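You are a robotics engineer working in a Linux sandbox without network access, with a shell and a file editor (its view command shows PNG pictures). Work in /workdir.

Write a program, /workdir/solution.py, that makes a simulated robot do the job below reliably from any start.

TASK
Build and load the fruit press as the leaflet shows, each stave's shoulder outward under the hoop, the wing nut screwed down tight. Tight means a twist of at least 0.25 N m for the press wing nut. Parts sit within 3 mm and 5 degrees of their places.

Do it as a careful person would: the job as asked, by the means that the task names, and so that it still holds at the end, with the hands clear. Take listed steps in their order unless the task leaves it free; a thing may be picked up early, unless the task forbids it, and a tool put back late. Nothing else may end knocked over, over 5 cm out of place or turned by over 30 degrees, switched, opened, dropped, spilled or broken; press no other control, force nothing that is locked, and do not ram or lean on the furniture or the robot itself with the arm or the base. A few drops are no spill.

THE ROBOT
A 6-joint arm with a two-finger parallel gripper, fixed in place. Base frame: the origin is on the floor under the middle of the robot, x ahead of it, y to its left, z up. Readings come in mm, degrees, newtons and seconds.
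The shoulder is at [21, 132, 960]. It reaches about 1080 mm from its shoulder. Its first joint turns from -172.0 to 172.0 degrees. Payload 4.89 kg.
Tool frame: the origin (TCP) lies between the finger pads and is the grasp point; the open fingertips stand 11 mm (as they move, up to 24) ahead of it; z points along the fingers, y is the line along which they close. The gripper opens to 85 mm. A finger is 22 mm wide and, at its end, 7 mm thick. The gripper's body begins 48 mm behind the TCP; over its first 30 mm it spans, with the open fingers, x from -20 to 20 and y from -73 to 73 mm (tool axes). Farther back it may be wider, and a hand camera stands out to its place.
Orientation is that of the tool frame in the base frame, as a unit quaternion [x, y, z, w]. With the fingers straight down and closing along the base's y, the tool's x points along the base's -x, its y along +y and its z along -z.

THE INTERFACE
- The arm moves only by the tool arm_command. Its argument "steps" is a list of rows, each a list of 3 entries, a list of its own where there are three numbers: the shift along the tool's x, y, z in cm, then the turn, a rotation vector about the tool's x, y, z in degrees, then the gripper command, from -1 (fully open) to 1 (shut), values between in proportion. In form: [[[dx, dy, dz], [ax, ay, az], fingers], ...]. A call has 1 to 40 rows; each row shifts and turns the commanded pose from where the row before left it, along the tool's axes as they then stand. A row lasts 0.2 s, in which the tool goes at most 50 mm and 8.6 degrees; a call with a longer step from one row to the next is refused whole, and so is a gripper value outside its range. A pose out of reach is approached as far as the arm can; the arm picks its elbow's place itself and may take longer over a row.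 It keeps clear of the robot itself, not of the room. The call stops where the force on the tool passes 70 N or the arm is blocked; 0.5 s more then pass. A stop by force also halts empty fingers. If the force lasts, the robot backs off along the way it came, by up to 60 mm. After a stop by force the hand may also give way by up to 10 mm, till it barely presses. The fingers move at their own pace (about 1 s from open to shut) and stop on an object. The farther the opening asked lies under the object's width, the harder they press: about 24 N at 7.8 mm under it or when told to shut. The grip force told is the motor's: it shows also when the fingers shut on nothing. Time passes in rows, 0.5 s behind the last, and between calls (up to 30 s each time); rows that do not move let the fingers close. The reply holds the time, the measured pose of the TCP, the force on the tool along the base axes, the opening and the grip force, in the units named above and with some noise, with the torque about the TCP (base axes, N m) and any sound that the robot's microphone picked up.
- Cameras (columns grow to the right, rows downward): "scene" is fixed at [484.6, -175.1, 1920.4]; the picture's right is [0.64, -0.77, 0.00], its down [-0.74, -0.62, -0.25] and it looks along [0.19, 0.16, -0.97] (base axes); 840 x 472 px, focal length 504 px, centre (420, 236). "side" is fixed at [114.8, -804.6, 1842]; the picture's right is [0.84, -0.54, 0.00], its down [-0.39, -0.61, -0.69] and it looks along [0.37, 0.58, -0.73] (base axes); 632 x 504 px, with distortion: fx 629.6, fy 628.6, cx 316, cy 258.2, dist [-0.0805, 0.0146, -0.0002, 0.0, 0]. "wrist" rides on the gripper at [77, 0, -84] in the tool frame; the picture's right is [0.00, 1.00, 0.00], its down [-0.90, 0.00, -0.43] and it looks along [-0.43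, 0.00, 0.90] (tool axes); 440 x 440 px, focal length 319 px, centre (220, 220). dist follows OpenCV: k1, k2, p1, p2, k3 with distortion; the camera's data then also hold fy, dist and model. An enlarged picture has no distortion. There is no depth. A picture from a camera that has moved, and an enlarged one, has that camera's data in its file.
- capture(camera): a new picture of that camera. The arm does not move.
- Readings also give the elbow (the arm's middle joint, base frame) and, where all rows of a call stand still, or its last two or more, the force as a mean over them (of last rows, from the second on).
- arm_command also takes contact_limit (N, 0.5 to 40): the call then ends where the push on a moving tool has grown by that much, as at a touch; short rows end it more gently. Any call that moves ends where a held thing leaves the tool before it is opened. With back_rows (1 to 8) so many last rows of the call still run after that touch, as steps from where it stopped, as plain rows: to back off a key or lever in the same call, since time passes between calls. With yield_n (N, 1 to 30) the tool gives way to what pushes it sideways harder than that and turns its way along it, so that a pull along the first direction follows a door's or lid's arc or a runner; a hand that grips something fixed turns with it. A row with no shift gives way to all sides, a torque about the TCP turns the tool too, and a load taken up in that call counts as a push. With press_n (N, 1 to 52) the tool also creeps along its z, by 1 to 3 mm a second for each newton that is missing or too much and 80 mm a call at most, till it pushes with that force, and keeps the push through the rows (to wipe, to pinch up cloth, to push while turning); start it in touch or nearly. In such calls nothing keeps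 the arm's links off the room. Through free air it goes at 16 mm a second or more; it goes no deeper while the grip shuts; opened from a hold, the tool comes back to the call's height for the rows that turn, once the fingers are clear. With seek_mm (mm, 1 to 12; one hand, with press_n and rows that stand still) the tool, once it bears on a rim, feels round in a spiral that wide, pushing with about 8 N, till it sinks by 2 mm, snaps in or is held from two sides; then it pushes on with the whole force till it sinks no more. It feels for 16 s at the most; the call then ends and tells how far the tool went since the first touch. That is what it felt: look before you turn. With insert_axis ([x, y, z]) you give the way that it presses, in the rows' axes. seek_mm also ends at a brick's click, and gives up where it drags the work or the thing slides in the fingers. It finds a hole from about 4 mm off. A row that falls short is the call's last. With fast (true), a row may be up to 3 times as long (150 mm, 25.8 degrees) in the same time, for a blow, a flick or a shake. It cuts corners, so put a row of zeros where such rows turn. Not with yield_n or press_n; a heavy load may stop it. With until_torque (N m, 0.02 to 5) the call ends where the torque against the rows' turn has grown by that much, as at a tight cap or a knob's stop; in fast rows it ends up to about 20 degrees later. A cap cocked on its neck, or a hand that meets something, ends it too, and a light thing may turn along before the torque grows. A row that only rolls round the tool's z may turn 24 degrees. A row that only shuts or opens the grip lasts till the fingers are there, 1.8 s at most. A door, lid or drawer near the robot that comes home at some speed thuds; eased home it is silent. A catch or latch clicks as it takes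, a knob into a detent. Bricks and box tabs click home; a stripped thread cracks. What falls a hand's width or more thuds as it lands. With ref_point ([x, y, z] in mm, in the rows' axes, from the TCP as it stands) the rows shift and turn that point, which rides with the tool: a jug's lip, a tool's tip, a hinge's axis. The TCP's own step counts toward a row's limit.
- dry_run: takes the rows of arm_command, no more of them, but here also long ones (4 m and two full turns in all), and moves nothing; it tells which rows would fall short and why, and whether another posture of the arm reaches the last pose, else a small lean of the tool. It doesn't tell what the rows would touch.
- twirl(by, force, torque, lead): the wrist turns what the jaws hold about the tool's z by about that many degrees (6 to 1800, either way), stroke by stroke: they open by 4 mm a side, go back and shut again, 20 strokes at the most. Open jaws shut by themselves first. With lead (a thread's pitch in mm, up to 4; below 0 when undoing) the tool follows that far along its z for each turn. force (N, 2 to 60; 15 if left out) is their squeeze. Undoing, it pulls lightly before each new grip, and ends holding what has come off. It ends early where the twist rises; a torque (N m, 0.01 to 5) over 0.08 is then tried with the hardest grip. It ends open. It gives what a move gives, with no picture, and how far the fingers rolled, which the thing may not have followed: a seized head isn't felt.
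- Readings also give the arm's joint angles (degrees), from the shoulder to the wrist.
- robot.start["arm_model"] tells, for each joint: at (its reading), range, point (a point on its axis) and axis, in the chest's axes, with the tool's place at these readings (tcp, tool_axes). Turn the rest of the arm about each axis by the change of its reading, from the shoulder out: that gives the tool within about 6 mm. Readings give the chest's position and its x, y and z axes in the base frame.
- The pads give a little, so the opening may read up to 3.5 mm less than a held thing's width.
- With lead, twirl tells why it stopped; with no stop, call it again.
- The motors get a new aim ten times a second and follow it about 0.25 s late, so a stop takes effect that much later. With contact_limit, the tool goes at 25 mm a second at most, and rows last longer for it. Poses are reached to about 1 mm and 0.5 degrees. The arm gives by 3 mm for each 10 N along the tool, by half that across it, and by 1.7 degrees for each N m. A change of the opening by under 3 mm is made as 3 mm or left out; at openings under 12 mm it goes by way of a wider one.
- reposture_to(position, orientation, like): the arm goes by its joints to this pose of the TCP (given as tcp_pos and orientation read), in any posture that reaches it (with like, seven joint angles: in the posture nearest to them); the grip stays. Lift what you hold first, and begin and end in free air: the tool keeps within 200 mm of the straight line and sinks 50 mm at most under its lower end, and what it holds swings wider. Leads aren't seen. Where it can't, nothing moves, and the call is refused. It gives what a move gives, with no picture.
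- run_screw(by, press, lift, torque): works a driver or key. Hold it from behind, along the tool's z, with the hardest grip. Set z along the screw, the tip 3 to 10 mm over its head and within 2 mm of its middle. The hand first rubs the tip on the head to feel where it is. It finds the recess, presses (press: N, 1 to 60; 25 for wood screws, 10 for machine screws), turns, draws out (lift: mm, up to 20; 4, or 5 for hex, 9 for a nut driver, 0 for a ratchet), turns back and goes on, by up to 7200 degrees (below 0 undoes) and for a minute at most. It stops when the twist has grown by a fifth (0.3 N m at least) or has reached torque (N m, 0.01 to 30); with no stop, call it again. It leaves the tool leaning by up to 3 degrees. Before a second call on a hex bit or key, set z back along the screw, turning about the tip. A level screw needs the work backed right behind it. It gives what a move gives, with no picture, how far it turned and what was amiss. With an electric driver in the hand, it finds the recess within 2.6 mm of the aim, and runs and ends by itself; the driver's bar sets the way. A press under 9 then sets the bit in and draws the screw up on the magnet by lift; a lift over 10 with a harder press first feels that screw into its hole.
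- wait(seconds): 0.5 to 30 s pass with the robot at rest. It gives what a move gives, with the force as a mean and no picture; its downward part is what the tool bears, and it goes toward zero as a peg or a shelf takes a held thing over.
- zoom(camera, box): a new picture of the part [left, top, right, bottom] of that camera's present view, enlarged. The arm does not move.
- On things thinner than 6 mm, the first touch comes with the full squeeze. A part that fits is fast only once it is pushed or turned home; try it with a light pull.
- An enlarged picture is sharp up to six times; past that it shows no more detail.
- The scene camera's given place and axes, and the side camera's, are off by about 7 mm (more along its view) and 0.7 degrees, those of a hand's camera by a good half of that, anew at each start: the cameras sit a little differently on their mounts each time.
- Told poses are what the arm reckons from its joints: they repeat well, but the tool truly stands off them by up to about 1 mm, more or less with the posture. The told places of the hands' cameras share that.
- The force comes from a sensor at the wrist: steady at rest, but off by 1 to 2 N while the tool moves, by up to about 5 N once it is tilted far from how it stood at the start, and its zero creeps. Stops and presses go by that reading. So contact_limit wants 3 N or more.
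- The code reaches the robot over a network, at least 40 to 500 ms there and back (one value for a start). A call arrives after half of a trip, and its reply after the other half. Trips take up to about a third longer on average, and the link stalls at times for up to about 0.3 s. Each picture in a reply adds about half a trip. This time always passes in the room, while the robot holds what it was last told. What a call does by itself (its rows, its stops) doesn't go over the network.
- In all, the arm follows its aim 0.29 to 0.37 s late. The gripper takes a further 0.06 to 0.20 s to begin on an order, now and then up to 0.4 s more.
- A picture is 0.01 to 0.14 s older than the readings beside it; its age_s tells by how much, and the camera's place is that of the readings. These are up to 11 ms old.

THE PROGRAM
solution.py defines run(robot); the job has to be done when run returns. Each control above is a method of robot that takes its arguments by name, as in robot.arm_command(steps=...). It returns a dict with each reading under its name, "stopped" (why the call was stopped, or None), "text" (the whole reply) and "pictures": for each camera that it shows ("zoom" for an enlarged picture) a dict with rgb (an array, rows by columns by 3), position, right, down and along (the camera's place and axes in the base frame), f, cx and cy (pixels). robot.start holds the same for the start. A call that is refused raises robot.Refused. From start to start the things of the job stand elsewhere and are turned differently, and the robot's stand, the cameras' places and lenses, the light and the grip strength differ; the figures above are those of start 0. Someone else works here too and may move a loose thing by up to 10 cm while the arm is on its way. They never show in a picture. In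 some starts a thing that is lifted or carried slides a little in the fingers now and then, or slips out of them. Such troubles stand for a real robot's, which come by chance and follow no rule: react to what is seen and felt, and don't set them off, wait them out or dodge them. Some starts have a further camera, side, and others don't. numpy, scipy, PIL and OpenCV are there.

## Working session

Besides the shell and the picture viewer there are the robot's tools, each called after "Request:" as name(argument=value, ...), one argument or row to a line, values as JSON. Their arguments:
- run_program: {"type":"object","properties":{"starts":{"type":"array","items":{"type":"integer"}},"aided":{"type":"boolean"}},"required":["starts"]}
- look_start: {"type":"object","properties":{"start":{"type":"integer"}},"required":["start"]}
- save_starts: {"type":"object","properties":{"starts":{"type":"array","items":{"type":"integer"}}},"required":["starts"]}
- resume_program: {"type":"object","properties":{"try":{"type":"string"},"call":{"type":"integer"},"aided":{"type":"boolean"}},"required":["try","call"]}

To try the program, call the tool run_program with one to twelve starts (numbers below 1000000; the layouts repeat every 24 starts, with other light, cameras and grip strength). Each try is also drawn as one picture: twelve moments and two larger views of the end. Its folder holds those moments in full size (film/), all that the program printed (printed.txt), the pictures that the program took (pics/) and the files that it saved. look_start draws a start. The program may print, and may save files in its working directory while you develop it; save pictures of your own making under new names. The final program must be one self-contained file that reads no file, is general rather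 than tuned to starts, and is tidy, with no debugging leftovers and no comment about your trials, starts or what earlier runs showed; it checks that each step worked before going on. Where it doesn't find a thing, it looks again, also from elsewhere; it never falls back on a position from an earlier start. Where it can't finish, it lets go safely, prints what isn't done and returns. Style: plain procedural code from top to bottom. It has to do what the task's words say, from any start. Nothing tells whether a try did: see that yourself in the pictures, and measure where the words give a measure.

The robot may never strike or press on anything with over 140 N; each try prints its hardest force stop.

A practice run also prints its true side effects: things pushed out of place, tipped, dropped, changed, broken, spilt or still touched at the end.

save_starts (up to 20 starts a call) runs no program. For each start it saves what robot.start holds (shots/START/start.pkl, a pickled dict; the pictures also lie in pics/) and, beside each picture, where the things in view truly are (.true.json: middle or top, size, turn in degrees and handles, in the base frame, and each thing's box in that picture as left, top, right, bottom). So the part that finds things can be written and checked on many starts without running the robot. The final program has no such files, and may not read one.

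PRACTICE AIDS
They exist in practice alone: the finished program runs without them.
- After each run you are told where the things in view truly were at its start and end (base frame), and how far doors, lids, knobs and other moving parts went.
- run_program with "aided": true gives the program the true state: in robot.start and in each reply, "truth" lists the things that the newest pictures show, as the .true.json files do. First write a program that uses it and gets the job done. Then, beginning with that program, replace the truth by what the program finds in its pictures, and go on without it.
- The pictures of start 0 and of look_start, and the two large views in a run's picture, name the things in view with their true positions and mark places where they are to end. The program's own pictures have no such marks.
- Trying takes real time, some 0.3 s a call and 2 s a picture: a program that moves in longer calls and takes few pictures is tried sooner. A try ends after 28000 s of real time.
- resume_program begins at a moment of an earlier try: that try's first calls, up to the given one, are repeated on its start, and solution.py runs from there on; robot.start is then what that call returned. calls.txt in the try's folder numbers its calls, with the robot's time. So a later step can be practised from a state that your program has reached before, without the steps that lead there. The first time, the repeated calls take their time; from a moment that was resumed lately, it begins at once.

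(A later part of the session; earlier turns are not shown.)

```bash
cd /workdir; cmp solution.py dev/final_076.py && echo SAME; wc -l solution.py; ls runs | tail -15; grep -n "grip_at" src/g_plan.py
```

```text
SAME
2142 solution.py
074_start127
075_start127
076_start136
076_start137
076_start16
076_start17
076_start18
076_start19
076_start20
076_start21
076_start22
076_start23
077_start19
078_start19
079_start18
5:def grip_at(point, width, yaw=90, cost=0.0, lean=135, pitch=0, roll=0, give=None, span=None):
16:    "pulp bundle": [grip_at((-0.3, side * 22, 56), 39.7, lean=30) for side in (-1, 1)]
17:    + [grip_at((-2.2, side * 30, 56), 37.2, cost=4, lean=15) for side in (-1, 1)]
18:    + [grip_at((0, 0, 48), 41)]
19:    + [grip_at((x, 0, 30), 61, 0, cost=9, lean=180, roll=90) for x in (-16, 0, 16)],
20:    "board": [grip_at((-0.7, side * 22, 12), 43.2, lean=30) for side in (-1, 1)]
21:    + [grip_at((-2.1, side * 31, 12), 40.4, cost=4, lean=15) for side in (-1, 1)]
22:    + [grip_at((0, 0, 12), 44.4)]
23:    + [grip_at((x, y, 7), 14, 0, cost=9, lean=180, roll=90) for x, y in ((17, 0), (-17, 0), (-10, 25), (-10, -25))],
24:    "stave": [grip_at((-1.8, 0, 92), 10, lean=15), grip_at((-1.8, 0, 94.5), 10, cost=0.5)]
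25:    + [grip_at((-1.8, 0, 94.5), 10, cost=4 + twist / 6, lean=60, give=pose(yaw=side * twist), span=span)
27:    + [grip_at((-2, 0, 90), 29.6, 0, cost=3)]
28:    + [grip_at((0, 0, height), width, yaw, cost=4 + abs(height - 58) / 14)
30:    "hoop": [grip_at((side * radius, 0, 12), 16, 0, lean=0, pitch=side * pitch, give=pose((-1.4 * side, 0, 0)), span=42)
32:    + [grip_at((side * 85, 0, 12), 16, 0, cost=7, lean=45) for side in (-1, 1)]
33:    + [grip_at(70.4 * direction(yaw) + 17 * UP, 4.6, yaw + 90, cost=7, lean=45)
35:    "block": [grip_at((offset, 0, 22), 22, 0, cost=abs(offset) / 15) for offset in (-28, -22, 0, 22, 28)]
36:    + [grip_at((side * offset, 0, 22), 22, 0, cost=5, lean=15) for side in (-1, 1) for offset in (16, 18, 20, 24, 26)]
37:    + [grip_at((side * offset, 0, 26.5), 22, 0, cost=9, lean=15) for side in (-1, 1) for offset in (12, 18, 21, 24, 27)]
38:    + [grip_at((0, 0, 22), 78, cost=6, lean=60)],
39:    "wing nut": [grip_at((0, 0, 22), 36, 0, lean=180)]
40:    + [grip_at((0, 0, 22), 36, yaw, cost=2, lean=30) for yaw in (-30, 30)]
41:    + [grip_at((0, y, 18), 36, 0, cost=9, lean=180, roll=90) for y in (-15, 15)]
42:    + [grip_at((0, 0, 3), 60, cost=10, lean=180)]
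43:    + [grip_at((side * 54, 0, 27), 18, yaw, cost=12, lean=60) for side in (-1, 1) for yaw in (-30, 0, 30)],
```

```bash
cd /workdir; cat build.sh; wc -l src/*.py; sed -n 1,420p solution.py
```

```text
#!/bin/bash
cd /workdir; if [ "$1" = final ]; then cat src/*.py > solution.py; else cat src/*.py dev/tail.py $@ > solution.py; fi
python -c "import ast;ast.parse(open('solution.py').read())" && python -m pyflakes solution.py 2>/dev/null; wc -l solution.py
   151 src/a_head.py
   121 src/b_shapes.py
   134 src/c_arm.py
    81 src/d_cam.py
   131 src/e_fit.py
   347 src/f_find.py
   417 src/g_plan.py
   150 src/h_look.py
   610 src/i_steps.py
  2142 total
"""Builds and loads the fruit press in the order of its leaflet.

The wrist camera surveys the table and is calibrated on the press base. Every part is
then looked at again, gripped, measured in the hand, set down by touch and checked.
Lengths are in mm and angles in degrees; a pose is a 4 x 4 matrix in the robot's base frame,
turned so that x points at the table.
"""
import itertools
from collections import Counter

import cv2
import numpy as np
from scipy import ndimage
from scipy.spatial import ConvexHull, KDTree
from scipy.spatial.transform import Rotation

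ORIGIN = np.zeros(3)
UP = np.array([0.0, 0.0, 1.0])

# The press. Its frame lies on the basket floor, at the spindle, with x along the rib.
FLOOR_OVER_TABLE = 42.0
POCKET_DEPTH = 16.0
SPINDLE_TOP = 136.0
SHOULDER = 78.0
THREAD_LEAD_IN = 5.0

# The leaflet's steps: the kind of part, how deep it sinks in, and each place and turn in the press's frame.
STEPS = {
    "the pulp bundles": ("pulp bundle", POCKET_DEPTH, [((0, 29.5, 0), 90), ((0, -29.5, 0), 270)]),
    "the boards": ("board", 0, [((0, 31, 62), 90), ((0, -31, 62), 270)]),
    "the staves": ("stave", POCKET_DEPTH, [((64 * np.cos(np.radians(yaw)), 64 * np.sin(np.radians(yaw)), 0), yaw)
                                           for yaw in range(18, 360, 36)]),
    "the hoop": ("hoop", 25, [((0, 0, SHOULDER), 90)]),
    "the lower blocks": ("block", 0, [((21, 0, 76), 90), ((-21, 0, 76), 90)]),
    "the upper blocks": ("block", 0, [((0, 21, 98), 0), ((0, -21, 98), 0)]),
    "the wing nut": ("wing nut", THREAD_LEAD_IN, [((0, 0, SPINDLE_TOP - THREAD_LEAD_IN), 0)]),
}

# Groups of kinds: those that are never moved, that look alike, and that may stand in numbers.
FIXTURES = ("base", "spindle", "leaflet", "rack")
HALF_MOONS = ("pulp bundle", "board")
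CROWD = ("pulp bundle", "stave", "block", "wing nut")

# The pitch and roll in which things may rest on the table.
UPRIGHT = [(0, 0)]
NUT_ON_SIDE = 113
LYING = {"pulp bundle": [(90, 0), (-90, 0)], "board": [(0, 0), (90, 0), (-90, 0)],
         "stave": [(90, 0), (-90, 0), (0, 90)], "wing nut": [(0, 180), (0, NUT_ON_SIDE)]}

# The arm swings to its right as far as the robot's mast, and farther with its elbow under the mast's head.
MAST_SWING, MAST_SLOPE, MAST_HEAD = 107.0, 0.14, 1330.0
# The cosines of the angles by which the wrist may fold back on the forearm, and the hand turn toward it.
MOST_FOLD, MOST_TUCK = -0.69, -0.8
NEAREST_WRIST = 200.0  # to the shoulder

# The wrist camera in the tool frame.
CAMERA_PLACE = np.array([77.0, 0.0, -83.0])
CAMERA_AXES = np.array([[0.0, 1.0, 0.0], [-0.9027, 0.0, -0.4303], [-0.4303, 0.0, 0.9027]])
CAMERA_TILT = 25.5
CAMERA_FOCAL = 318.9
CAMERA_SIZE = 440

# How far a fit may move a pose, along and round its three axes.
MOUNT_SPREAD = (4.0, 4.0, 7.0, 0.5, 0.5, 0.5)
STANDING = (8.0, 8.0, 0.02, 0.01, 0.01, 30.0)
STACKED = (4.0, 4.0, 0.5, 0.5, 0.5, 6.0)
POCKETED = (0.3, 0.3, 6.0, 1.0, 1.0, 1.0)
SEATED = (0.3, 0.3, 0.3, 1.0, 1.0, 1.0)
TUMBLED = (15.0, 15.0, 15.0, 20.0, 20.0, 20.0)

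# Colours against the table's: log(R/G), log(B/G) and the range of the log of the brightness.
COLOURS = {"table": [(0.0, 0.0, -0.42, 0.2)], "dark": [(0.02, 0.01, -9.0, -0.62)],
           "white": [(0.05, -0.05, 0.1, 9.0)], "red": [(0.58, -0.02, -9.0, 9.0)],
           "pale": [(0.11, -0.18, -0.9, 9.0), (0.18, -0.27, 0.0, 9.0)],
           "oak": [(0.28, -0.37, -9.0, 0.1)], "brown": [(0.29, -0.2, -9.0, -0.15)]}
WOODS = ("pale", "oak", "brown")
# The colours that a known thing of a colour accounts for, where that is more than its own.
ACCOUNTS_FOR = {"oak": ("oak", "brown"), "white": ("white", "pale", "red", "brown"), "steel": ("dark",)}

CELL = 4.0  # of the grid in which things are sought
FARTHEST = 1130.0  # from the robot, for a part
FULLY_OPEN = 85.0
RELEASE = 7.0  # by which the fingers open to let go
MOST_LEAN = 60.7  # of the fingers from straight down
LEAST_GAP = 0.4  # for the hand in the press
ROOM_TO_TAKE = 2.5  # for the hand on the table
TOUCH = 6.0  # N
TIGHT = 0.4  # N m
STROKE_START, STROKE_END = -130.0, 130.0  # the last joint's angles in turning the nut
FEELERS = ((0, 0), (0, 0), (2, 0), (-2, 0), (0, 1.6), (0, -1.6))  # shifts that are tried to find a seat


# ---------------------------------------------------------------- poses

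def pose_from(rotation, place=ORIGIN):
    result = np.eye(4)
    result[:3, :3], result[:3, 3] = rotation.as_matrix(), place
    return result


def pose(place=ORIGIN, yaw=0.0, pitch=0.0, roll=0.0):
    return pose_from(Rotation.from_euler("ZYX", [yaw, pitch, roll], degrees=True), place)


def tool_pose(place, yaw=0.0, lean=0.0):
    """Fingers down; yaw points away from the camera, and the fingers lean that way."""
    return pose(place, yaw, 180.0 - lean)


def inverse(frame):
    return np.linalg.inv(frame)


def apply(frame, points):
    return np.asarray(points, float) @ frame[:3, :3].T + frame[:3, 3]


def shifted(frame, shift):
    result = frame.copy()
    result[:3, 3] += shift
    return result


def nudged(frame, change):
    """The frame moved along and turned about its own axes by six numbers."""
    return frame @ pose_from(Rotation.from_rotvec(change[3:], degrees=True), change[:3])


def turn_between(first, second):
    return Rotation.from_matrix(first[:3, :3].T @ second[:3, :3]).as_rotvec(degrees=True)


def blend(first, second, share):
    result = nudged(first, np.r_[0, 0, 0, share * turn_between(first, second)])
    return shifted(result, share * (second[:3, 3] - first[:3, 3]))


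def heading(vector):
    return float(np.degrees(np.arctan2(vector[1], vector[0])))


def direction(angle):
    return np.array([np.cos(np.radians(angle)), np.sin(np.radians(angle)), 0.0])


def wrapped(angle, period=360.0):
    return (angle + period / 2) % period - period / 2


def norm(vectors):
    return np.sqrt(np.einsum("...i,...i", vectors, vectors))


# ---------------------------------------------------------------- shapes

def prism(outline, *heights):
    return np.array([(x, y, z) for z in heights for x, y in outline], float)


def oblong(left, right, half):
    return [(x, y) for x in (left, right) for y in (-half, half)]


def arc(radius, first=0.0, last=360.0, count=25, middle=0.0):
    return [(middle + radius * direction(angle)[0], radius * direction(angle)[1])
            for angle in np.linspace(first, last, count)]


def half_moon(radius, gap, middle, *heights):
    """A disc's part beyond a chord; the origin lies that middle's way from the disc's centre."""
    angle = np.degrees(np.arccos(gap / radius))
    return prism(arc(radius, -angle, angle, 13, -middle), *heights)


def ball(radius, middle):
    return np.vstack([prism(arc(radius * direction(angle)[0], count=13), radius * direction(angle)[1])
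                      for angle in range(-75, 76, 30)]) + middle


def surface_points(pieces, spacing):
    points = []
    for piece in pieces:
        for a, b, c in piece[ConvexHull(piece).simplices]:
            count = int(np.ceil(max(norm([b - a, c - b, a - c])) / spacing))
            i, j = np.triu_indices(count + 1)
            points.append(a + np.outer(i, b - a) / count + np.outer(count - j, c - a) / count)
    points = np.vstack(pieces + points)
    return points[np.unique(np.round(points / (0.7 * spacing)), axis=0, return_index=True)[1]]


def outside(planes, points):
    """About how far points lie outside the convex pieces with these faces; below zero within them."""
    return np.min([(points @ plane[:, :3].T + plane[:, 3]).max(1) for plane in planes], axis=0)


def shape(colour, count, pieces, turns=(), spacing=4.0):
    """A kind of thing: convex pieces that stand on z = 0, and the turns that leave it looking the same."""
    corners = np.vstack(pieces)
    middle = (corners.min(0) + corners.max(0)) / 2
    surface = surface_points(pieces, spacing)
    chance = np.random.default_rng(0)
    cloud = chance.uniform(corners.min(0) - 10, corners.max(0) + 10, (6000, 3))
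    planes = [ConvexHull(piece).equations for piece in pieces]
    depth = outside(planes, cloud)
    return {"colour": colour, "count": count, "pieces": pieces, "corners": corners, "middle": middle,
            "radius": norm(corners - middle).max(), "surface": surface, "spacing": spacing, "planes": planes,
            "inner": cloud[depth < 0][:50], "shell": cloud[(depth > 4) & (depth < 10) & (cloud[:, 2] > 0)][:70],
            "twins": [pose(middle, *turn) @ pose(-middle) for turn in ((0, 0, 0), *turns)]}


FLIP = [(0, 0, 180)]
TONGUE = oblong(-6.7, 1.4, 14.8) + [(2.7, -7.5), (3.1, 0), (2.7, 7.5)]
SHAPES = {
    "base": shape("red", 1, [prism(arc(95, count=49), 28, 52), prism(arc(80.5, count=11), 52, 58),
                             prism(oblong(-122, -121, 8.5) + oblong(-91, -90, 16.5), 33, 42)]
                  + [apply(pose(yaw=angle), piece) for angle in (0, 120, 240)
                     for piece in (prism(oblong(70, 114, 12), 0, 7), prism(oblong(66, 86, 10), 7, 28))],
                  spacing=5),
    "spindle": shape("steel", 1, [prism(arc(7, count=13), 0, SPINDLE_TOP)], spacing=3),
    "leaflet": shape("white", 1, [np.vstack([prism(oblong(0, 8, 210), 0), prism(oblong(160, 168, 210), 248)])],
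                     spacing=8),
    "rack": shape("brown", 1, [prism(oblong(-53, 53, 116), 0, 24)], spacing=5),
    "pulp bundle": shape("pale", 2, [np.vstack([half_moon(47.3, 10.3, 29.5, 0, 60),
                                                half_moon(50, 9, 29.5, 8, 52)])], FLIP),
    "board": shape("pale", 2, [half_moon(53, 8.6, 31, 1, 13)], FLIP),
    "stave": shape("oak", 10, [
        np.vstack([prism(oblong(-5.3, 5.3, 13.4), 0), prism(oblong(-6.7, 6.7, 14.8), 1, SHOULDER)]),
        np.vstack([prism(TONGUE, SHOULDER, 95.6), prism(oblong(-6.7, -3, 14.8), 103.0)])]),
    "hoop": shape("dark", 1, [prism(arc(68.4, angle, angle + 15, 2) + arc(72.4, angle, angle + 15, 2), 0, 18)
                              for angle in range(0, 360, 15)]
                  + [prism(oblong(71 * side, 94 * side, 7), 0, 18) for side in (-1, 1)], FLIP),
    "block": shape("brown", 4, [prism(oblong(-38.6, 38.6, 10.7), 0.3, 21.7)], [(0, 0, 90), (0, 0, 180), (0, 0, 270)]),
    "wing nut": shape("red", 1, [prism(arc(30), 0, 7.5), prism(arc(18.1), 7.5, 36),
                                 ball(9.3, (-54, 0, 27.5)), ball(9.3, (54, 0, 27.5))]
                      + [np.vstack([prism(arc(6, count=13, middle=22), 0),
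                                    prism(arc(6, count=13, middle=27.5), end)])[:, ::-1] for end in (-54, 54)]),
}


def base_edges():
    """Points on the edges of the base's bright top faces, each with the way that leads off its face."""
    edges = [(89.5 * way + 52 * UP, -way) for way in map(direction, range(0, 360, 4))]
    for angle in range(18, 360, 36):
        out, along = direction(angle), direction(angle + 90)
        for apothem, side, spread in ((76.6, 1, 1.5), (71.3, -1, 1), (56.7, 1, 1), (52.4, -1, 1)):
            edges += [(apothem * out + spread * step * along + 58 * UP, side * out) for step in range(-12, 13, 4)]
        edges += [(step * out + 15.25 * side * along + 58 * UP, -side * along)
                  for step in range(60, 70, 3) for side in (-1, 1)]
    edges += [(np.array([step * end, 5.5 * side, 50]), np.array([0, side, 0]))
              for step in range(15, 46, 3) for end in (-1, 1) for side in (-1, 1)]
    edges += [(5 * way + (FLOOR_OVER_TABLE + SPINDLE_TOP) * UP, way) for way in map(direction, range(0, 360, 10))]
    return np.array(edges).transpose(1, 0, 2)


BASE_EDGES = base_edges()


def hand_boxes(width):
    """The gripper and its camera at an opening, as the low and high corners of boxes in the tool frame."""
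    tip, half = fingertip(width), width / 2
    finger = [((-11, half, tip - 38), (11, half + 7, tip)),
              ((-11, half + 7, tip - 38), (11, half + 14, tip - 12)),
              ((-14, half, -48), (14, min(half + 32, 74), tip - 35)),
              ((-19.5, half - 4, -48), (19.5, half + 16, tip - 39))]
    other = [((x, -far, z), (wide, -near, deep)) for (x, near, z), (wide, far, deep) in finger]
    body = [((-20, -62 - width / 7, -84), (20, 62 + width / 7, -48)), ((-39, -39, -200), (39, 39, -80)),
            ((-58, -18, -115), (-37, 18, -77)), ((37, -14, -115), (102, 14, -76))]
    return np.array(finger + other + body, float)


def box_corners(box):
    return np.array(list(itertools.product(*box.T)))


# ---------------------------------------------------------------- the arm

def measure_arm(start):
    """Link lengths from the arm model that the robot reports."""
    model = start["arm_model"]
    point, across = np.array(model["point"]), np.array(model["axis"][1])

    def span(first, second):
        step = point[second] - point[first]
        return norm(step - across * (step @ across))

    return {"axis": point[0] + start["chest position"], "upper": span(1, 3), "fore": span(3, 4),
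            "wrist": span(4, 6) ** 2 - ((point[6] - point[5]) @ model["axis"][6]) ** 2,
            "side": (point[6] - point[0]) @ across,
            "hand": (model["tcp"] - point[5]) @ model["axis"][6], "roll": model["range"][6][1], "front": 0.0}


def posture(arm, tool):
    """Where the arm's joints lie for a tool pose, the last joint's angle, and how it stands to its limits."""
    along = tool[:3, 2]
    knuckle = tool[:3, 3] - arm["hand"] * along
    offset = knuckle - arm["axis"]
    swing = heading(offset) - np.degrees(np.arcsin(min(1.0, arm["side"] / norm(offset[:2]))))
    across = direction(swing + 90)
    out = np.cross(along, across)
    out /= norm(out)
    wrist = knuckle - np.sqrt(arm["wrist"]) * out
    reach = wrist - arm["side"] * across - arm["axis"]
    length = norm(reach)
    foot = (length ** 2 + arm["upper"] ** 2 - arm["fore"] ** 2) / (2 * length)
    rise = np.sqrt(max(0.0, arm["upper"] ** 2 - foot ** 2))
    elbow = arm["axis"] + (foot * reach + rise * np.cross(reach, across)) / length
    roll = np.degrees(np.arctan2(along @ np.cross(tool[:3, 0], out), -tool[:3, 0] @ out))
    limit = MAST_SWING + MAST_SLOPE * max(0.0, MAST_HEAD - elbow[2])
    return {"joints": np.array([elbow, arm["axis"] + reach, wrist, knuckle]), "roll": roll,
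            "spare": arm["upper"] + arm["fore"] - length, "swing": wrapped(swing - arm["front"]) + limit,
            "folded": length < NEAREST_WRIST or (wrist - elbow) @ out < MOST_FOLD * arm["fore"],
            "tucked": along @ across < MOST_TUCK}


def reachable(arm, tool, spare=4.0):
    stance = posture(arm, tool)
    return (stance["spare"] > spare and stance["swing"] > 0 and abs(stance["roll"]) < arm["roll"] - 3
            and not stance["folded"] and not stance["tucked"])


def grip_command(width):
    return float(np.clip(1 - 2 * width / FULLY_OPEN, -1, 1))


def fingertip(width):
    """How far the fingertips stand ahead of the TCP at an opening."""
    return np.sqrt(57.5 ** 2 - (width / 2 - 5.5) ** 2) - 33


def take_reading(job, reply):
    job["tool"] = job["frame"] @ pose_from(Rotation.from_quat(reply["orientation"]), reply["tcp_pos"])
    job["width"] = reply["grip_width"]
    job["twist"] = reply["wrist_torque"][2]
    return reply


def turn_frame(job, angle):
    """Turns the frame that the program works in about the robot's middle."""
    turn = pose(yaw=-angle)
    for name in ("frame", "tool", "aim"):
        job[name] = turn @ job[name]
    job["arm"].update(axis=apply(turn, job["arm"]["axis"]), front=job["arm"]["front"] - angle)
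    return turn


def move(job, path, step=45.0, **options):
    """Leads the tool through a list of poses. False where it touched something or fell short."""
    stops = [job["aim"]]
    for goal in path:
        start = stops[-1]
        count = int(np.ceil(max(norm(goal[:3, 3] - start[:3, 3]) / step, norm(turn_between(start, goal)) / 8, 1)))
        stops += [blend(start, goal, (k + 1) / count) for k in range(count)]
    stops.append(stops[-1])
    for first in range(0, len(stops) - 1, 40):
        part = stops[first:first + 41]
        rows = [[((inverse(a) @ b)[:3, 3] / 10).tolist(), turn_between(a, b).tolist(),
                 grip_command(job["opening"])] for a, b in zip(part, part[1:])]
        reply = take_reading(job, job["robot"].arm_command(steps=rows, **options))
        if reply["stopped"] or "out of reach" in reply["text"]:
            if "left the tool" in reply["text"]:
                set_grip(job, 0)
            job["aim"] = job["tool"]
            return False
        job["aim"] = part[-1]
    if not options:
        gap = norm(job["tool"][:3, 3] - job["aim"][:3, 3])
        job["aim"] = blend(job["aim"], job["tool"], 1.0 if gap > 3 else 0.3)
    return True


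def set_grip(job, opening):
    job["opening"] = opening
    rows = [[[0, 0, 0], [0, 0, 0], grip_command(opening)]] * 2
    take_reading(job, job["robot"].arm_command(steps=rows))


def swing_path(arm, start, goal):
    """Poses from one place in free air to another, turning the way that the last joint allows."""
    ends = [frame[:3, 3] - arm["axis"] for frame in (start, goal)]
    rolls = [posture(arm, frame)["roll"] for frame in (start, goal)]
    swings = [heading(end) for end in ends]
    plain = [pose(yaw=-swing) @ nudged(frame, [0, 0, 0, 0, 0, -roll])
             for frame, swing, roll in zip((start, goal), swings, rolls)]
    count = int(max(norm(ends[1] - ends[0]) / 42, abs(rolls[1] - rolls[0] - swings[1] + swings[0]) / 7)) + 1
    path = []
    for share in np.arange(1, count) / count:
        swing, roll, radius, height = np.array([1 - share, share]) @ [
            [swing, roll, norm(end[:2]), end[2]] for swing, roll, end in zip(swings, rolls, ends)]
        frame = nudged(pose(yaw=swing) @ blend(*plain, share), [0, 0, 0, 0, 0, roll])
        frame[:3, 3] = arm["axis"] + radius * direction(swing) + height * UP
        path.append(drawn_in(arm, frame))
    return path + [goal]


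def drawn_in(arm, tool, spare=4.0):
    """The pose, pulled toward the robot or away from its body as far as it takes to be within reach."""
    while True:
        stance, outward = posture(arm, tool), heading(tool[:3, 3] - arm["axis"])
        if stance["spare"] < spare:
            tool = shifted(tool, (stance["spare"] - spare - 0.5) * direction(outward))
        elif stance["folded"]:
            tool = shifted(tool, 4 * direction(outward))
        elif stance["swing"] < 0:
            tool = shifted(tool, 4 * direction(outward + 90))
        else:
            return tool


# ---------------------------------------------------------------- pictures

def take_view(job, target=None, radius=None):
    """A wrist picture; with a target, one that is enlarged to show that radius round it."""
    if target is None:
        picture = job["robot"].capture(camera="wrist")["pictures"]["wrist"]
    else:
        seen = CAMERA_AXES @ (apply(inverse(job["tool"]), target) - CAMERA_PLACE)
        half = int(np.clip(radius * CAMERA_FOCAL / seen[2], 40, CAMERA_SIZE / 2 - 10))
        middle = np.clip(CAMERA_SIZE / 2 + CAMERA_FOCAL * seen[:2] / seen[2], half, CAMERA_SIZE - half)
        box = [int(value) + side * half for side in (-1, 1) for value in middle]
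        picture = job["robot"].zoom(camera="wrist", box=box)["pictures"]["zoom"]
```

```bash
cd /workdir; cat src/g_plan.py
```

```text
# ---------------------------------------------------------------- planning grips

def grip_at(point, width, yaw=90, cost=0.0, lean=135, pitch=0, roll=0, give=None, span=None):
    """A family of grips: the point between the pads, the width there and how far the hand may lean.

    yaw, pitch and roll turn the pads. With give, the fingers shut from a wider span and move the thing by that.
    """
    return {"pads": pose(point, 0, pitch, roll), "width": width, "yaw": yaw, "cost": cost, "lean": lean,
            "give": pose() if give is None else give, "span": span or width}


# The hoop is held by a lug with the fingers' edges braced against its ring, or else it may swing down.
GRIPS = {
    "pulp bundle": [grip_at((-0.3, side * 22, 56), 39.7, lean=30) for side in (-1, 1)]
    + [grip_at((-2.2, side * 30, 56), 37.2, cost=4, lean=15) for side in (-1, 1)]
    + [grip_at((0, 0, 48), 41)]
    + [grip_at((x, 0, 30), 61, 0, cost=9, lean=180, roll=90) for x in (-16, 0, 16)],
    "board": [grip_at((-0.7, side * 22, 12), 43.2, lean=30) for side in (-1, 1)]
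    + [grip_at((-2.1, side * 31, 12), 40.4, cost=4, lean=15) for side in (-1, 1)]
    + [grip_at((0, 0, 12), 44.4)]
    + [grip_at((x, y, 7), 14, 0, cost=9, lean=180, roll=90) for x, y in ((17, 0), (-17, 0), (-10, 25), (-10, -25))],
    "stave": [grip_at((-1.8, 0, 92), 10, lean=15), grip_at((-1.8, 0, 94.5), 10, cost=0.5)]
    + [grip_at((-1.8, 0, 94.5), 10, cost=4 + twist / 6, lean=60, give=pose(yaw=side * twist), span=span)
       for side in (-1, 1) for twist, span in ((15, 16.7), (30, 23), (45, 28.4))]
    + [grip_at((-2, 0, 90), 29.6, 0, cost=3)]
    + [grip_at((0, 0, height), width, yaw, cost=4 + abs(height - 58) / 14)
       for yaw, width in ((90, 13.4), (0, 29.6)) for height in (8, 24, 40, 58, 72)],
    "hoop": [grip_at((side * radius, 0, 12), 16, 0, lean=0, pitch=side * pitch, give=pose((-1.4 * side, 0, 0)), span=42)
             for side in (-1, 1) for radius, pitch in ((82.1, 0), (83.9, 15), (84.6, 30))]
    + [grip_at((side * 85, 0, 12), 16, 0, cost=7, lean=45) for side in (-1, 1)]
    + [grip_at(70.4 * direction(yaw) + 17 * UP, 4.6, yaw + 90, cost=7, lean=45)
       for yaw in range(0, 360, 15) if yaw % 180],
    "block": [grip_at((offset, 0, 22), 22, 0, cost=abs(offset) / 15) for offset in (-28, -22, 0, 22, 28)]
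    + [grip_at((side * offset, 0, 22), 22, 0, cost=5, lean=15) for side in (-1, 1) for offset in (16, 18, 20, 24, 26)]
    + [grip_at((side * offset, 0, 26.5), 22, 0, cost=9, lean=15) for side in (-1, 1) for offset in (12, 18, 21, 24, 27)]
    + [grip_at((0, 0, 22), 78, cost=6, lean=60)],
    "wing nut": [grip_at((0, 0, 22), 36, 0, lean=180)]
    + [grip_at((0, 0, 22), 36, yaw, cost=2, lean=30) for yaw in (-30, 30)]
    + [grip_at((0, y, 18), 36, 0, cost=9, lean=180, roll=90) for y in (-15, 15)]
    + [grip_at((0, 0, 3), 60, cost=10, lean=180)]
    + [grip_at((side * 54, 0, 27), 18, yaw, cost=12, lean=60) for side in (-1, 1) for yaw in (-30, 0, 30)],
}


def obstacles(job, *ignored):
    return np.vstack([points_of(thing) for thing in job["things"] if not any(thing is other for other in ignored)])


def around(points, place, radius):
    return points[norm(points[:, :2] - place[:2]) < radius]


def clearance(job, tool, width, points, held=None):
    """The least gap, up to 25 mm, that the hand, the wrist and a held thing leave to the points and the table."""
    boxes = hand_boxes(width)
    slack = np.repeat([0.0, 4.0], [8, len(boxes) - 8])
    lowest = tool[2, 3] + np.minimum(boxes[:, 0] * tool[2, :3], boxes[:, 1] * tool[2, :3]).sum(1)
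    gaps = [25.0, (lowest[8:] - job["table"]).min() - 8]
    local = apply(inverse(tool), points)
    near = local[np.all((local > boxes[:, 0].min(0) - 25) & (local < boxes[:, 1].max(0) + 25), axis=1)]
    if len(near):
        gaps.append((norm(np.maximum(np.maximum(boxes[:, :1] - near, near - boxes[:, 1:]), 0)).min(1) - slack).min())
    joints = np.vstack([posture(job["arm"], tool)["joints"], apply(tool, (0, 0, -170))])
    high = points[points[:, 2] > joints[:, 2].min() - 95][::2]
    gaps.append(joints[:, 2].min() - job["table"] - 80)
    for a, b in zip(joints, joints[1:]) if len(high) else ():
        share = np.clip((high - a) @ (b - a) / norm(b - a) ** 2, 0, 1)
        gaps.append(norm(high - a - np.outer(share, b - a)).min() - 70)
    if held:
        kind = SHAPES[held["kind"]]
        near = apply(held["grip"], local)
        near = near[np.all(abs(near - kind["middle"]) < np.ptp(kind["corners"], axis=0) / 2 + 25, axis=1)]
        if len(near):
            gaps.append(outside(kind["planes"], near).min())
    return min(gaps)


def lowest_finger(tool, width):
    return min(apply(tool, box_corners(box))[:, 2].min() for box in hand_boxes(width)[:8])


def way_out(tool):
    """The steepest way up that leads along the pads."""
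    way = UP - tool[:3, 1] * tool[2, 1]
    return way / norm(way)


def way_back(tool):
    """The level shift that draws leaning fingers out from under a thing."""
    return -55 * direction(heading(tool[:3, 2]))


def column(job, tool, heights):
    return [drawn_in(job["arm"], shifted(tool, height * way_out(tool))) for height in heights]


def fits_hand(thing, tool, span):
    """Whether a thing keeps off the palm, and is no wider than a span between the pads."""
    aside, across, ahead = apply(inverse(tool), points_of(thing)).T
    too_wide = (abs(aside) < 9) & (ahead < fingertip(span) - 2) & (abs(abs(across) - span / 2 - 14) < 10)
    return not np.any(too_wide | (abs(aside) < 22) & (ahead < -28))


def grips_for(job, thing):
    """The ways to take a thing as it lies, cheapest first; "grip" is the tool's pose in the thing's frame."""
    grips = []
    for family, side in itertools.product(GRIPS[thing["kind"]], (0, 180)):
        width, span, pads = family["width"], family["span"], thing["pose"] @ family["pads"] @ family["give"]
        twists = family["give"][0, 0] < 1
        for lean in range(-family["lean"], family["lean"] + 1, 15) if stands(thing) or not twists else ():
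            tool = pads @ tool_pose(ORIGIN, family["yaw"] + side, lean)
            tool = tool @ pose((11 - fingertip(width)) * UP)
            if lean_of(tool) > MOST_LEAN or abs(tool[2, 1]) > 0.6:
                continue
            lift = max(0.0, job["table"] + 1.5 - lowest_finger(tool, width))
            tool = shifted(tool, lift * way_out(tool))
            if lift < 13 and fits_hand(thing, tool, span):
                unseen = max(0.0, -apply(inverse(tool), middle_of(thing))[0] - 45)
                misses = sum(norm(tool[:3, 3] - place) < 10 for place in thing.get("missed", ()))
                grips.append({"kind": thing["kind"], "tool": tool,
                              "cost": family["cost"] + lean_cost(tool) + unseen / 30 + 4 * misses,
                              "grip": family["pads"] @ inverse(pads) @ tool,
                              "width": width, "span": span, "rough": family["cost"] > 6})
    return sorted(grips, key=lambda grip: grip["cost"])


def lean_of(tool):
    return np.degrees(np.arccos(np.clip(-tool[2, 2], -1, 1)))


def lean_cost(tool):
    return (lean_of(tool) / 15) ** 1.5 / 2


def room_to_take(job, grip, points):
    """The gap that the hand has in coming down for a grip, and the best opening for that."""
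    tool = grip["tool"]
    if not reachable(job["arm"], shifted(tool, 30 * UP)):
        return 0.0, 0.0
    rooms = [(min(clearance(job, tool, opening, points), (opening - grip["span"]) / 2), opening)
             for opening in np.minimum(grip["span"] + np.array([22, 14, 9, 6, 4]), FULLY_OPEN)]
    room, opening = max(rooms, key=lambda one: (one[0] > LEAST_GAP, one[0] - 0.15 * one[1]))
    for frame in column(job, tool, (20, 45, 80)):
        if room > 0:
            room = min(room, clearance(job, frame, opening, points))
    return room, opening


def room_to_set(job, goal, grip, points):
    """The gap that the hand has when it lets a thing go at a goal, and leaves."""
    tool = goal["pose"] @ grip["grip"]
    if lean_of(tool) > (2.5 if goal["threaded"] else MOST_LEAN) or grip["rough"] and "place" in goal:
        return 0.0
    shifts = [ORIGIN, 20 * UP, 50 * UP] + [way_back(tool)] * goal["tilted"]
    if lowest_finger(tool, grip["width"]) < job["table"] + 1:
        return 0.0
    if not all(reachable(job["arm"], shifted(tool, shift)) for shift in (ORIGIN, shifts[-1], 110 * UP)):
        return 0.0
    return min(clearance(job, shifted(tool, shift), grip["width"] + RELEASE, points) for shift in shifts)


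def make_goal(frame, cost, **more):
    """A pose to set a thing in. It sinks in there by entry, and waits for that at door's way from it.

    facing is a further cost, by the way that the hand's camera faces.
    """
    return {"pose": frame, "cost": cost, "entry": 0.0, "door": ORIGIN, "facing": ORIGIN,
            "threaded": False, "tilted": False, **more}


def plan_move(job, thing, goals, *ignored, grips=None):
    """The cheapest grip that takes a thing and sets it at one of the goals, or None."""
    points, best = obstacles(job, thing, *ignored), None
    nearby = around(points, middle_of(thing), 400)
    scenes = [around(points, goal["pose"][:3, 3], 400) for goal in goals]
    least = min((goal["cost"] - norm(goal["facing"]) for goal in goals), default=0)
    for grip in (grips or grips_for(job, thing)) if goals else ():
        if best and grip["cost"] + least + 1.5 >= best["total"]:
            break
        room, opening = room_to_take(job, grip, nearby)
        for goal, scene in zip(goals, scenes) if room > (LEAST_GAP if in_press(job, thing) else ROOM_TO_TAKE) else ():
            tool = goal["pose"] @ grip["grip"]
            turn = abs(posture(job["arm"], tool)["roll"] - posture(job["arm"], grip["tool"])["roll"])
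            total = grip["cost"] + 12 / room + turn / 300
            total += goal["cost"] + lean_cost(tool) + tool[:3, 0] @ goal["facing"]
            if not best or total + 0.4 < best["total"]:
                gap = room_to_set(job, goal, grip, scene)
                if gap > LEAST_GAP and (not best or total + 4 / gap < best["total"]):
                    best = dict(grip, opening=opening, goal=goal, total=total + 4 / gap)
    return best


def free_spots(job, thing, attitude):
    """Goals on the bare table where a thing would rest in an attitude, clear of all else and within easy reach."""
    kind, spots = SHAPES[thing["kind"]], job["bare"][::7]
    reach = norm(spots - job["arm"]["axis"][:2])
    spots = spots[on_table(job, spots, 70) & (reach > 480) & (reach < 820)]
    resting = let_down(job, thing["kind"], shifted(attitude, -attitude[:3, 3]))
    resting[:2, 3] -= apply(resting, kind["middle"])[:2]
    others = obstacles(job, thing)[::9, :2]
    room = np.array([norm(others - spot).min() for spot in spots]) - norm(apply(resting, kind["corners"])[:, :2]).max()
    away = norm(spots - middle_of(thing)[:2])
    costs = away / 150 + 200 / np.clip(room, 1, 80) + 2 * ~on_table(job, spots, 130)
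    costs += 9 * (away < 90) * (stands(thing) == stands({"pose": resting}))
    goals = []
    while len(goals) < 32 and costs.min() < 20:
        spot, cost = spots[costs.argmin()], costs.min()
        goals += [make_goal(pose((*spot, 0), yaw) @ resting, cost) for yaw in range(0, 360, 45)]
        costs[norm(spots - spot) < 60] = 99
    return goals


def room_to_drag(job, tool, shift, points):
    frames = column(job, tool, (60, 30)) + [shifted(tool, share * shift) for share in (0, 0.3, 0.6, 1, 1.25)]
    return all(reachable(job["arm"], frame) and clearance(job, frame, 0, points) > 3 for frame in frames)


def plan_drag(job, thing):
    """Where to press the shut fingers on a fallen thing, and the shift that draws it into the open; or None."""
    points, own = around(obstacles(job, thing), middle_of(thing), 400), points_of(thing)
    if own[:, 2].min() > job["table"] + 10 or stands(thing) and np.ptp(own[:, 2]) > 50:
        return None
    solid, outlines, best, most = KDTree(points), KDTree(points[:, :2]), None, -np.inf
    least = min(3.0, solid.query(own)[0].min()) - 0.5
    shifts = [length * direction(angle) for length in (50, 90) for angle in range(0, 360, 10)]
    shifts = [shift for shift in shifts if on_table(job, middle_of(thing) + shift, 60)
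              and all(solid.query(own[::3] + share * shift)[0].min() > least for share in (0.1, 0.25, 0.5, 0.75, 1))]
    rooms = [np.mean(np.minimum(outlines.query((own[::9] + shift)[:, :2])[0], 80)) for shift in shifts]
    axis = thing["pose"][:3, np.ptp(SHAPES[thing["kind"]]["corners"], axis=0).argmax()]
    for offset, yaw, lean in itertools.product((0, -14, 14, -28, 28), range(0, 360, 30), (0, 20)):
        place = middle_of(thing) + offset * axis
        place[2] = around(own, place, 10)[:, 2].max(initial=job["table"])
        tool = tool_pose(place, yaw, lean) @ pose(-fingertip(0) * UP)
        for index in np.argsort(rooms)[::-1][:8]:
            merit = rooms[index] - abs(offset) / 2 - lean / 4
            if merit > most and room_to_drag(job, tool, shifts[index], points):
                best, most = (tool, shifts[index]), merit
    return best


def tipping_attitude(grip, lean):
    """How a hand with a lean holds a thing nearest to upright; None where it would fall back from there."""
    kind, way = SHAPES[grip["kind"]], direction(heading(grip["grip"][:3, 2]))
    attitude = pose_from(Rotation.from_rotvec(max(0, lean_of(grip["grip"]) - lean) * np.cross(UP, way), degrees=True))
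    corners = apply(attitude, kind["corners"])
    overhang = (apply(attitude, kind["surface"].mean(0)) - corners[corners[:, 2].argmin()]) @ way
    return attitude if overhang < 3 and attitude[2, 2] > 0.25 else None


def plan_righting(job, thing, *ignored):
    """A plan that turns a fallen thing squarely over an edge, so far that it tips upright when let go; or None."""
    points = around(obstacles(job, thing, *ignored), middle_of(thing), 400)
    grips = [grip for grip in grips_for(job, thing) if abs(grip["grip"][1, 2]) < 0.1 or grip["kind"] == "wing nut"]
    for lean, grip in itertools.product((59, 48, 37), grips):
        attitude = tipping_attitude(grip, lean)
        if attitude is not None and room_to_take(job, grip, points)[0] > LEAST_GAP:
            goals = [dict(goal, tilted=True) for goal in free_spots(job, thing, attitude)]
            if plan := plan_move(job, thing, goals, *ignored, grips=[grip]):
                return plan
    return None


# ---------------------------------------------------------------- planning paths

def travel(job, goal):
    """Moves the hand to a pose in free air, over all that stands between."""
    points, held = obstacles(job), job["held"]
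    width = job["width"] if held else max(job["width"], job["opening"])
    lowest = max(job["aim"][2, 3], goal[2, 3])
    if norm(goal[:2, 3] - job["aim"][:2, 3]) > 60:
        lowest = max(lowest, job["table"] + 145)
    for height in lowest + np.arange(0, 300, 20):
        out, back = ([drawn_in(job["arm"], shifted(end, lift * UP)) for lift in np.linspace(0, height - end[2, 3], 4)]
                     for end in (job["aim"], goal))
        across = swing_path(job["arm"], out[-1], back[-1])
        if all(clearance(job, frame, width, points, held) > 16 for frame in across[:-1]):
            break
    out, back = (way[1:] + way[-1:] if way[-1][2, 3] - way[0][2, 3] > 3 else [] for way in (out, back))
    return move(job, out + across + back[::-1] + [goal])


def look_from(job, target, side, distance, slant=CAMERA_TILT):
    """Takes the camera to where it sees a target from that side of the line from the robot."""
    radial = heading(target - job["arm"]["axis"])
    eye = target + distance * (np.cos(np.radians(slant)) * UP - np.sin(np.radians(slant)) * direction(radial + side))
    while True:
        sight = target - eye
        tool = tool_pose(ORIGIN, heading(sight), np.degrees(np.arctan2(norm(sight[:2]), -sight[2])) - CAMERA_TILT)
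        tool[:3, 3] = eye - apply(tool, CAMERA_PLACE)
        pull = drawn_in(job["arm"], tool, 8)[:3, 3] - tool[:3, 3]
        if norm(pull):
            eye = eye + 10 * pull / norm(pull)
        elif job["things"] and clearance(job, tool, FULLY_OPEN, obstacles(job)) < 20:
            eye = eye + 10 * UP
        else:
            break
    job["opening"] = job["opening"] if job["held"] else FULLY_OPEN
    return travel(job, tool)


def open_way(job, start, goal):
    """Points along a way for the held thing that keeps off other things and, the more when high, the table's edges."""
    cell, low, held = 10.0, job["bare"].min(0) - 60, job["held"]
    places = low + cell * np.stack(np.indices(((job["bare"].max(0) + 60 - low) // cell).astype(int)), axis=-1)
    heights, points = np.zeros(places.shape[:2]), obstacles(job)

    def index(place):
        return tuple(np.clip(np.round((place[..., :2] - low) / cell).astype(int), 0, np.array(heights.shape) - 1).T)

    def widened(radius):
        span = np.arange(-(radius // cell), radius // cell + 1) * cell
        return ndimage.maximum_filter(heights, footprint=np.hypot(*np.meshgrid(span, span)) <= radius)

    np.maximum.at(heights, index(points), points[:, 2] - job["table"])
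    half_size = norm(SHAPES[held["kind"]]["corners"][:, :2]).max()
    lift = np.maximum(widened(half_size + 22), widened(75) - held["grip"][2, 3] - 25)
    edge = (places @ job["edges"][:, :2].T + job["edges"][:, 2]).max(-1)
    costs = 1 + ndimage.gaussian_filter(lift, 1) / 20 * np.maximum(1, 6 + edge / 42)
    costs += widened(70) / 150 + np.maximum(0, edge / 60 + 2) ** 2
    costs += np.maximum(0, abs(norm(places - job["arm"]["axis"][:2]) - 660) - 220) / 10
    steps = np.array([(i, j) for i in (-1, 0, 1) for j in (-1, 0, 1) if i or j])
    total = np.full(costs.shape, np.inf)
    for _ in range(sum(costs.shape)):
        total[index(goal)] = 0
        options = np.array([np.roll(total, -step, (0, 1)) + np.hypot(*step) * costs for step in steps])
        total = options.min(0)
    way = [index(start)]
    while way[-1] != index(goal):
        way.append(tuple((way[-1] + steps[options[:, *way[-1]].argmin()]) % costs.shape))
    way = ndimage.gaussian_filter1d(places[tuple(np.transpose(way))], 1.5, axis=0, mode="nearest")
    return np.vstack([start[:2], way[2:-2], goal[:2]])


def poses_along(kind, way, start, goal, turn, delay):
    """A thing's poses along a way, at the height of the start; it turns by an angle on the middle stretch."""
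    marks = np.r_[0, np.cumsum(norm(np.diff(way, axis=0)))]
    first, last = max(min(40, marks[-1] / 3), delay * marks[-1]), marks[-1] - min(45, marks[-1] / 3)
    unturned = pose(yaw=-turn) @ goal
    count = int(max((last - first) / 20, np.hypot(turn, norm(turn_between(start, unturned))) / 7)) + 2
    stations = np.r_[np.linspace(0, first, int(first / 15) + 2)[:-1], np.linspace(first, last, count),
                     np.linspace(last, marks[-1], 6)[1:]]
    frames = []
    for mark in stations:
        share = np.clip((mark - first) / max(last - first, 1e-6), 0, 1)
        frame = pose(yaw=share * turn) @ blend(start, unturned, share)
        middle = [np.interp(mark, marks, way[:, 0]), np.interp(mark, marks, way[:, 1]), apply(start, kind["middle"])[2]]
        frames.append(shifted(frame, middle - apply(frame, kind["middle"])))
    return frames, np.clip(np.minimum(stations, marks[-1] - stations) / 3, 2, 15)


def lowest_safe(job, tool, margin, points):
    """How high the tool has to be for the hand and the held thing to keep a margin from the points."""
    held = job["held"]
    corners = apply(tool @ inverse(held["grip"]), SHAPES[held["kind"]]["corners"])
    hanging = tool[2, 3] - min(corners[:, 2].min(), lowest_finger(tool, job["width"]))
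    points = around(points, tool[:3, 3], 330)
    height = around(points, tool[:3, 3], 200)[:, 2].max(initial=job["table"]) + hanging + 25
    while height > job["table"] + hanging:
        gap = clearance(job, shifted(tool, (height - tool[2, 3]) * UP), job["width"], points, held) - margin
        if gap < 0:
            return height + 3
        height -= max(3, gap)
    return job["table"] + hanging


def slide_out(job):
    """Slides the held thing out from under or beside whatever would catch it as it is lifted."""
    tool, points = job["aim"], around(obstacles(job), job["aim"][:3, 3], 300)

    def gap(shifts):
        return min(clearance(job, shifted(tool, shift), job["width"], points, job["held"]) for shift in shifts)

    def gap_above(shift):
        return gap(shift + height * UP for height in (6, 14, 24, 36))

    least = min(2.0, gap([ORIGIN]) - 0.5)
    for length in (12, 24, 40) if gap_above(ORIGIN) < 2 else ():
        shifts = [length * direction(angle) + UP for angle in range(0, 360, 20)]
        shifts = [shift for shift in shifts if reachable(job["arm"], shifted(tool, shift))
                  and gap(share * shift for share in (0.25, 0.5, 0.75, 1)) > least]
        if shifts and gap_above(best := max(shifts, key=gap_above)) > 4:
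            move(job, [shifted(tool, best)], step=4, contact_limit=TOUCH)
            break


def carry(job, goal):
    """Carries the held thing to a pose, low and round what stands about.

    The hoop, which may swing down, goes higher and by touch; so by touch does what comes out of the press.
    """
    held, kind, points = job["held"], SHAPES[job["held"]["kind"]], obstacles(job)
    start, end = job["aim"] @ inverse(held["grip"]), apply(goal, kind["middle"])
    way = open_way(job, apply(start, kind["middle"]), end)
    change = Rotation.from_matrix(goal[:3, :3] @ start[:3, :3].T).as_quat()
    turn = wrapped(2 * heading(change[[3, 2]]))
    for angle, delay in itertools.product((turn, turn - np.copysign(360, turn)), (0, 0.3, 0.55)):
        frames, margins = poses_along(kind, way, start, goal, angle, delay)
        tools = [frame @ held["grip"] for frame in frames]
        if all(reachable(job["arm"], tool, 1) and tool[2, 2] < -0.4 for tool in tools):
            break
    else:
        return move(job, column(job, job["aim"], (5, 20, 50)), step=25) and travel(job, goal @ held["grip"])
    heights = np.array([lowest_safe(job, tool, margin, points) for tool, margin in zip(tools, margins)]) + 7
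    heights += 55 * (held["kind"] == "hoop")
    heights[:3] = np.maximum(heights[:3], job["aim"][2, 3] + 6)
    heights[-6:] = np.maximum(heights[-6:], (goal @ held["grip"])[2, 3])
    heights = ndimage.grey_closing(ndimage.maximum_filter1d(heights, 3), 5)
    path = [drawn_in(job["arm"], shifted(tool, (height - tool[2, 3]) * UP), 1) for tool, height in zip(tools, heights)]
    limit = TOUCH + 1 if held["kind"] == "hoop" else 2.5 * TOUCH if over_press(job, start[:3, 3]) else None
    guard = {"contact_limit": limit} if limit else {}
    if move(job, column(job, job["aim"], [4]) + path[:-4], step=21, **guard):
        return move(job, path[-4:] + [goal @ held["grip"]], step=10, contact_limit=TOUCH)
    passed = np.argmin([norm(tool[:3, 3] - job["tool"][:3, 3]) for tool in path])
    move(job, path[:passed][:-4:-1], step=10, contact_limit=2 * TOUCH)
    return False
```

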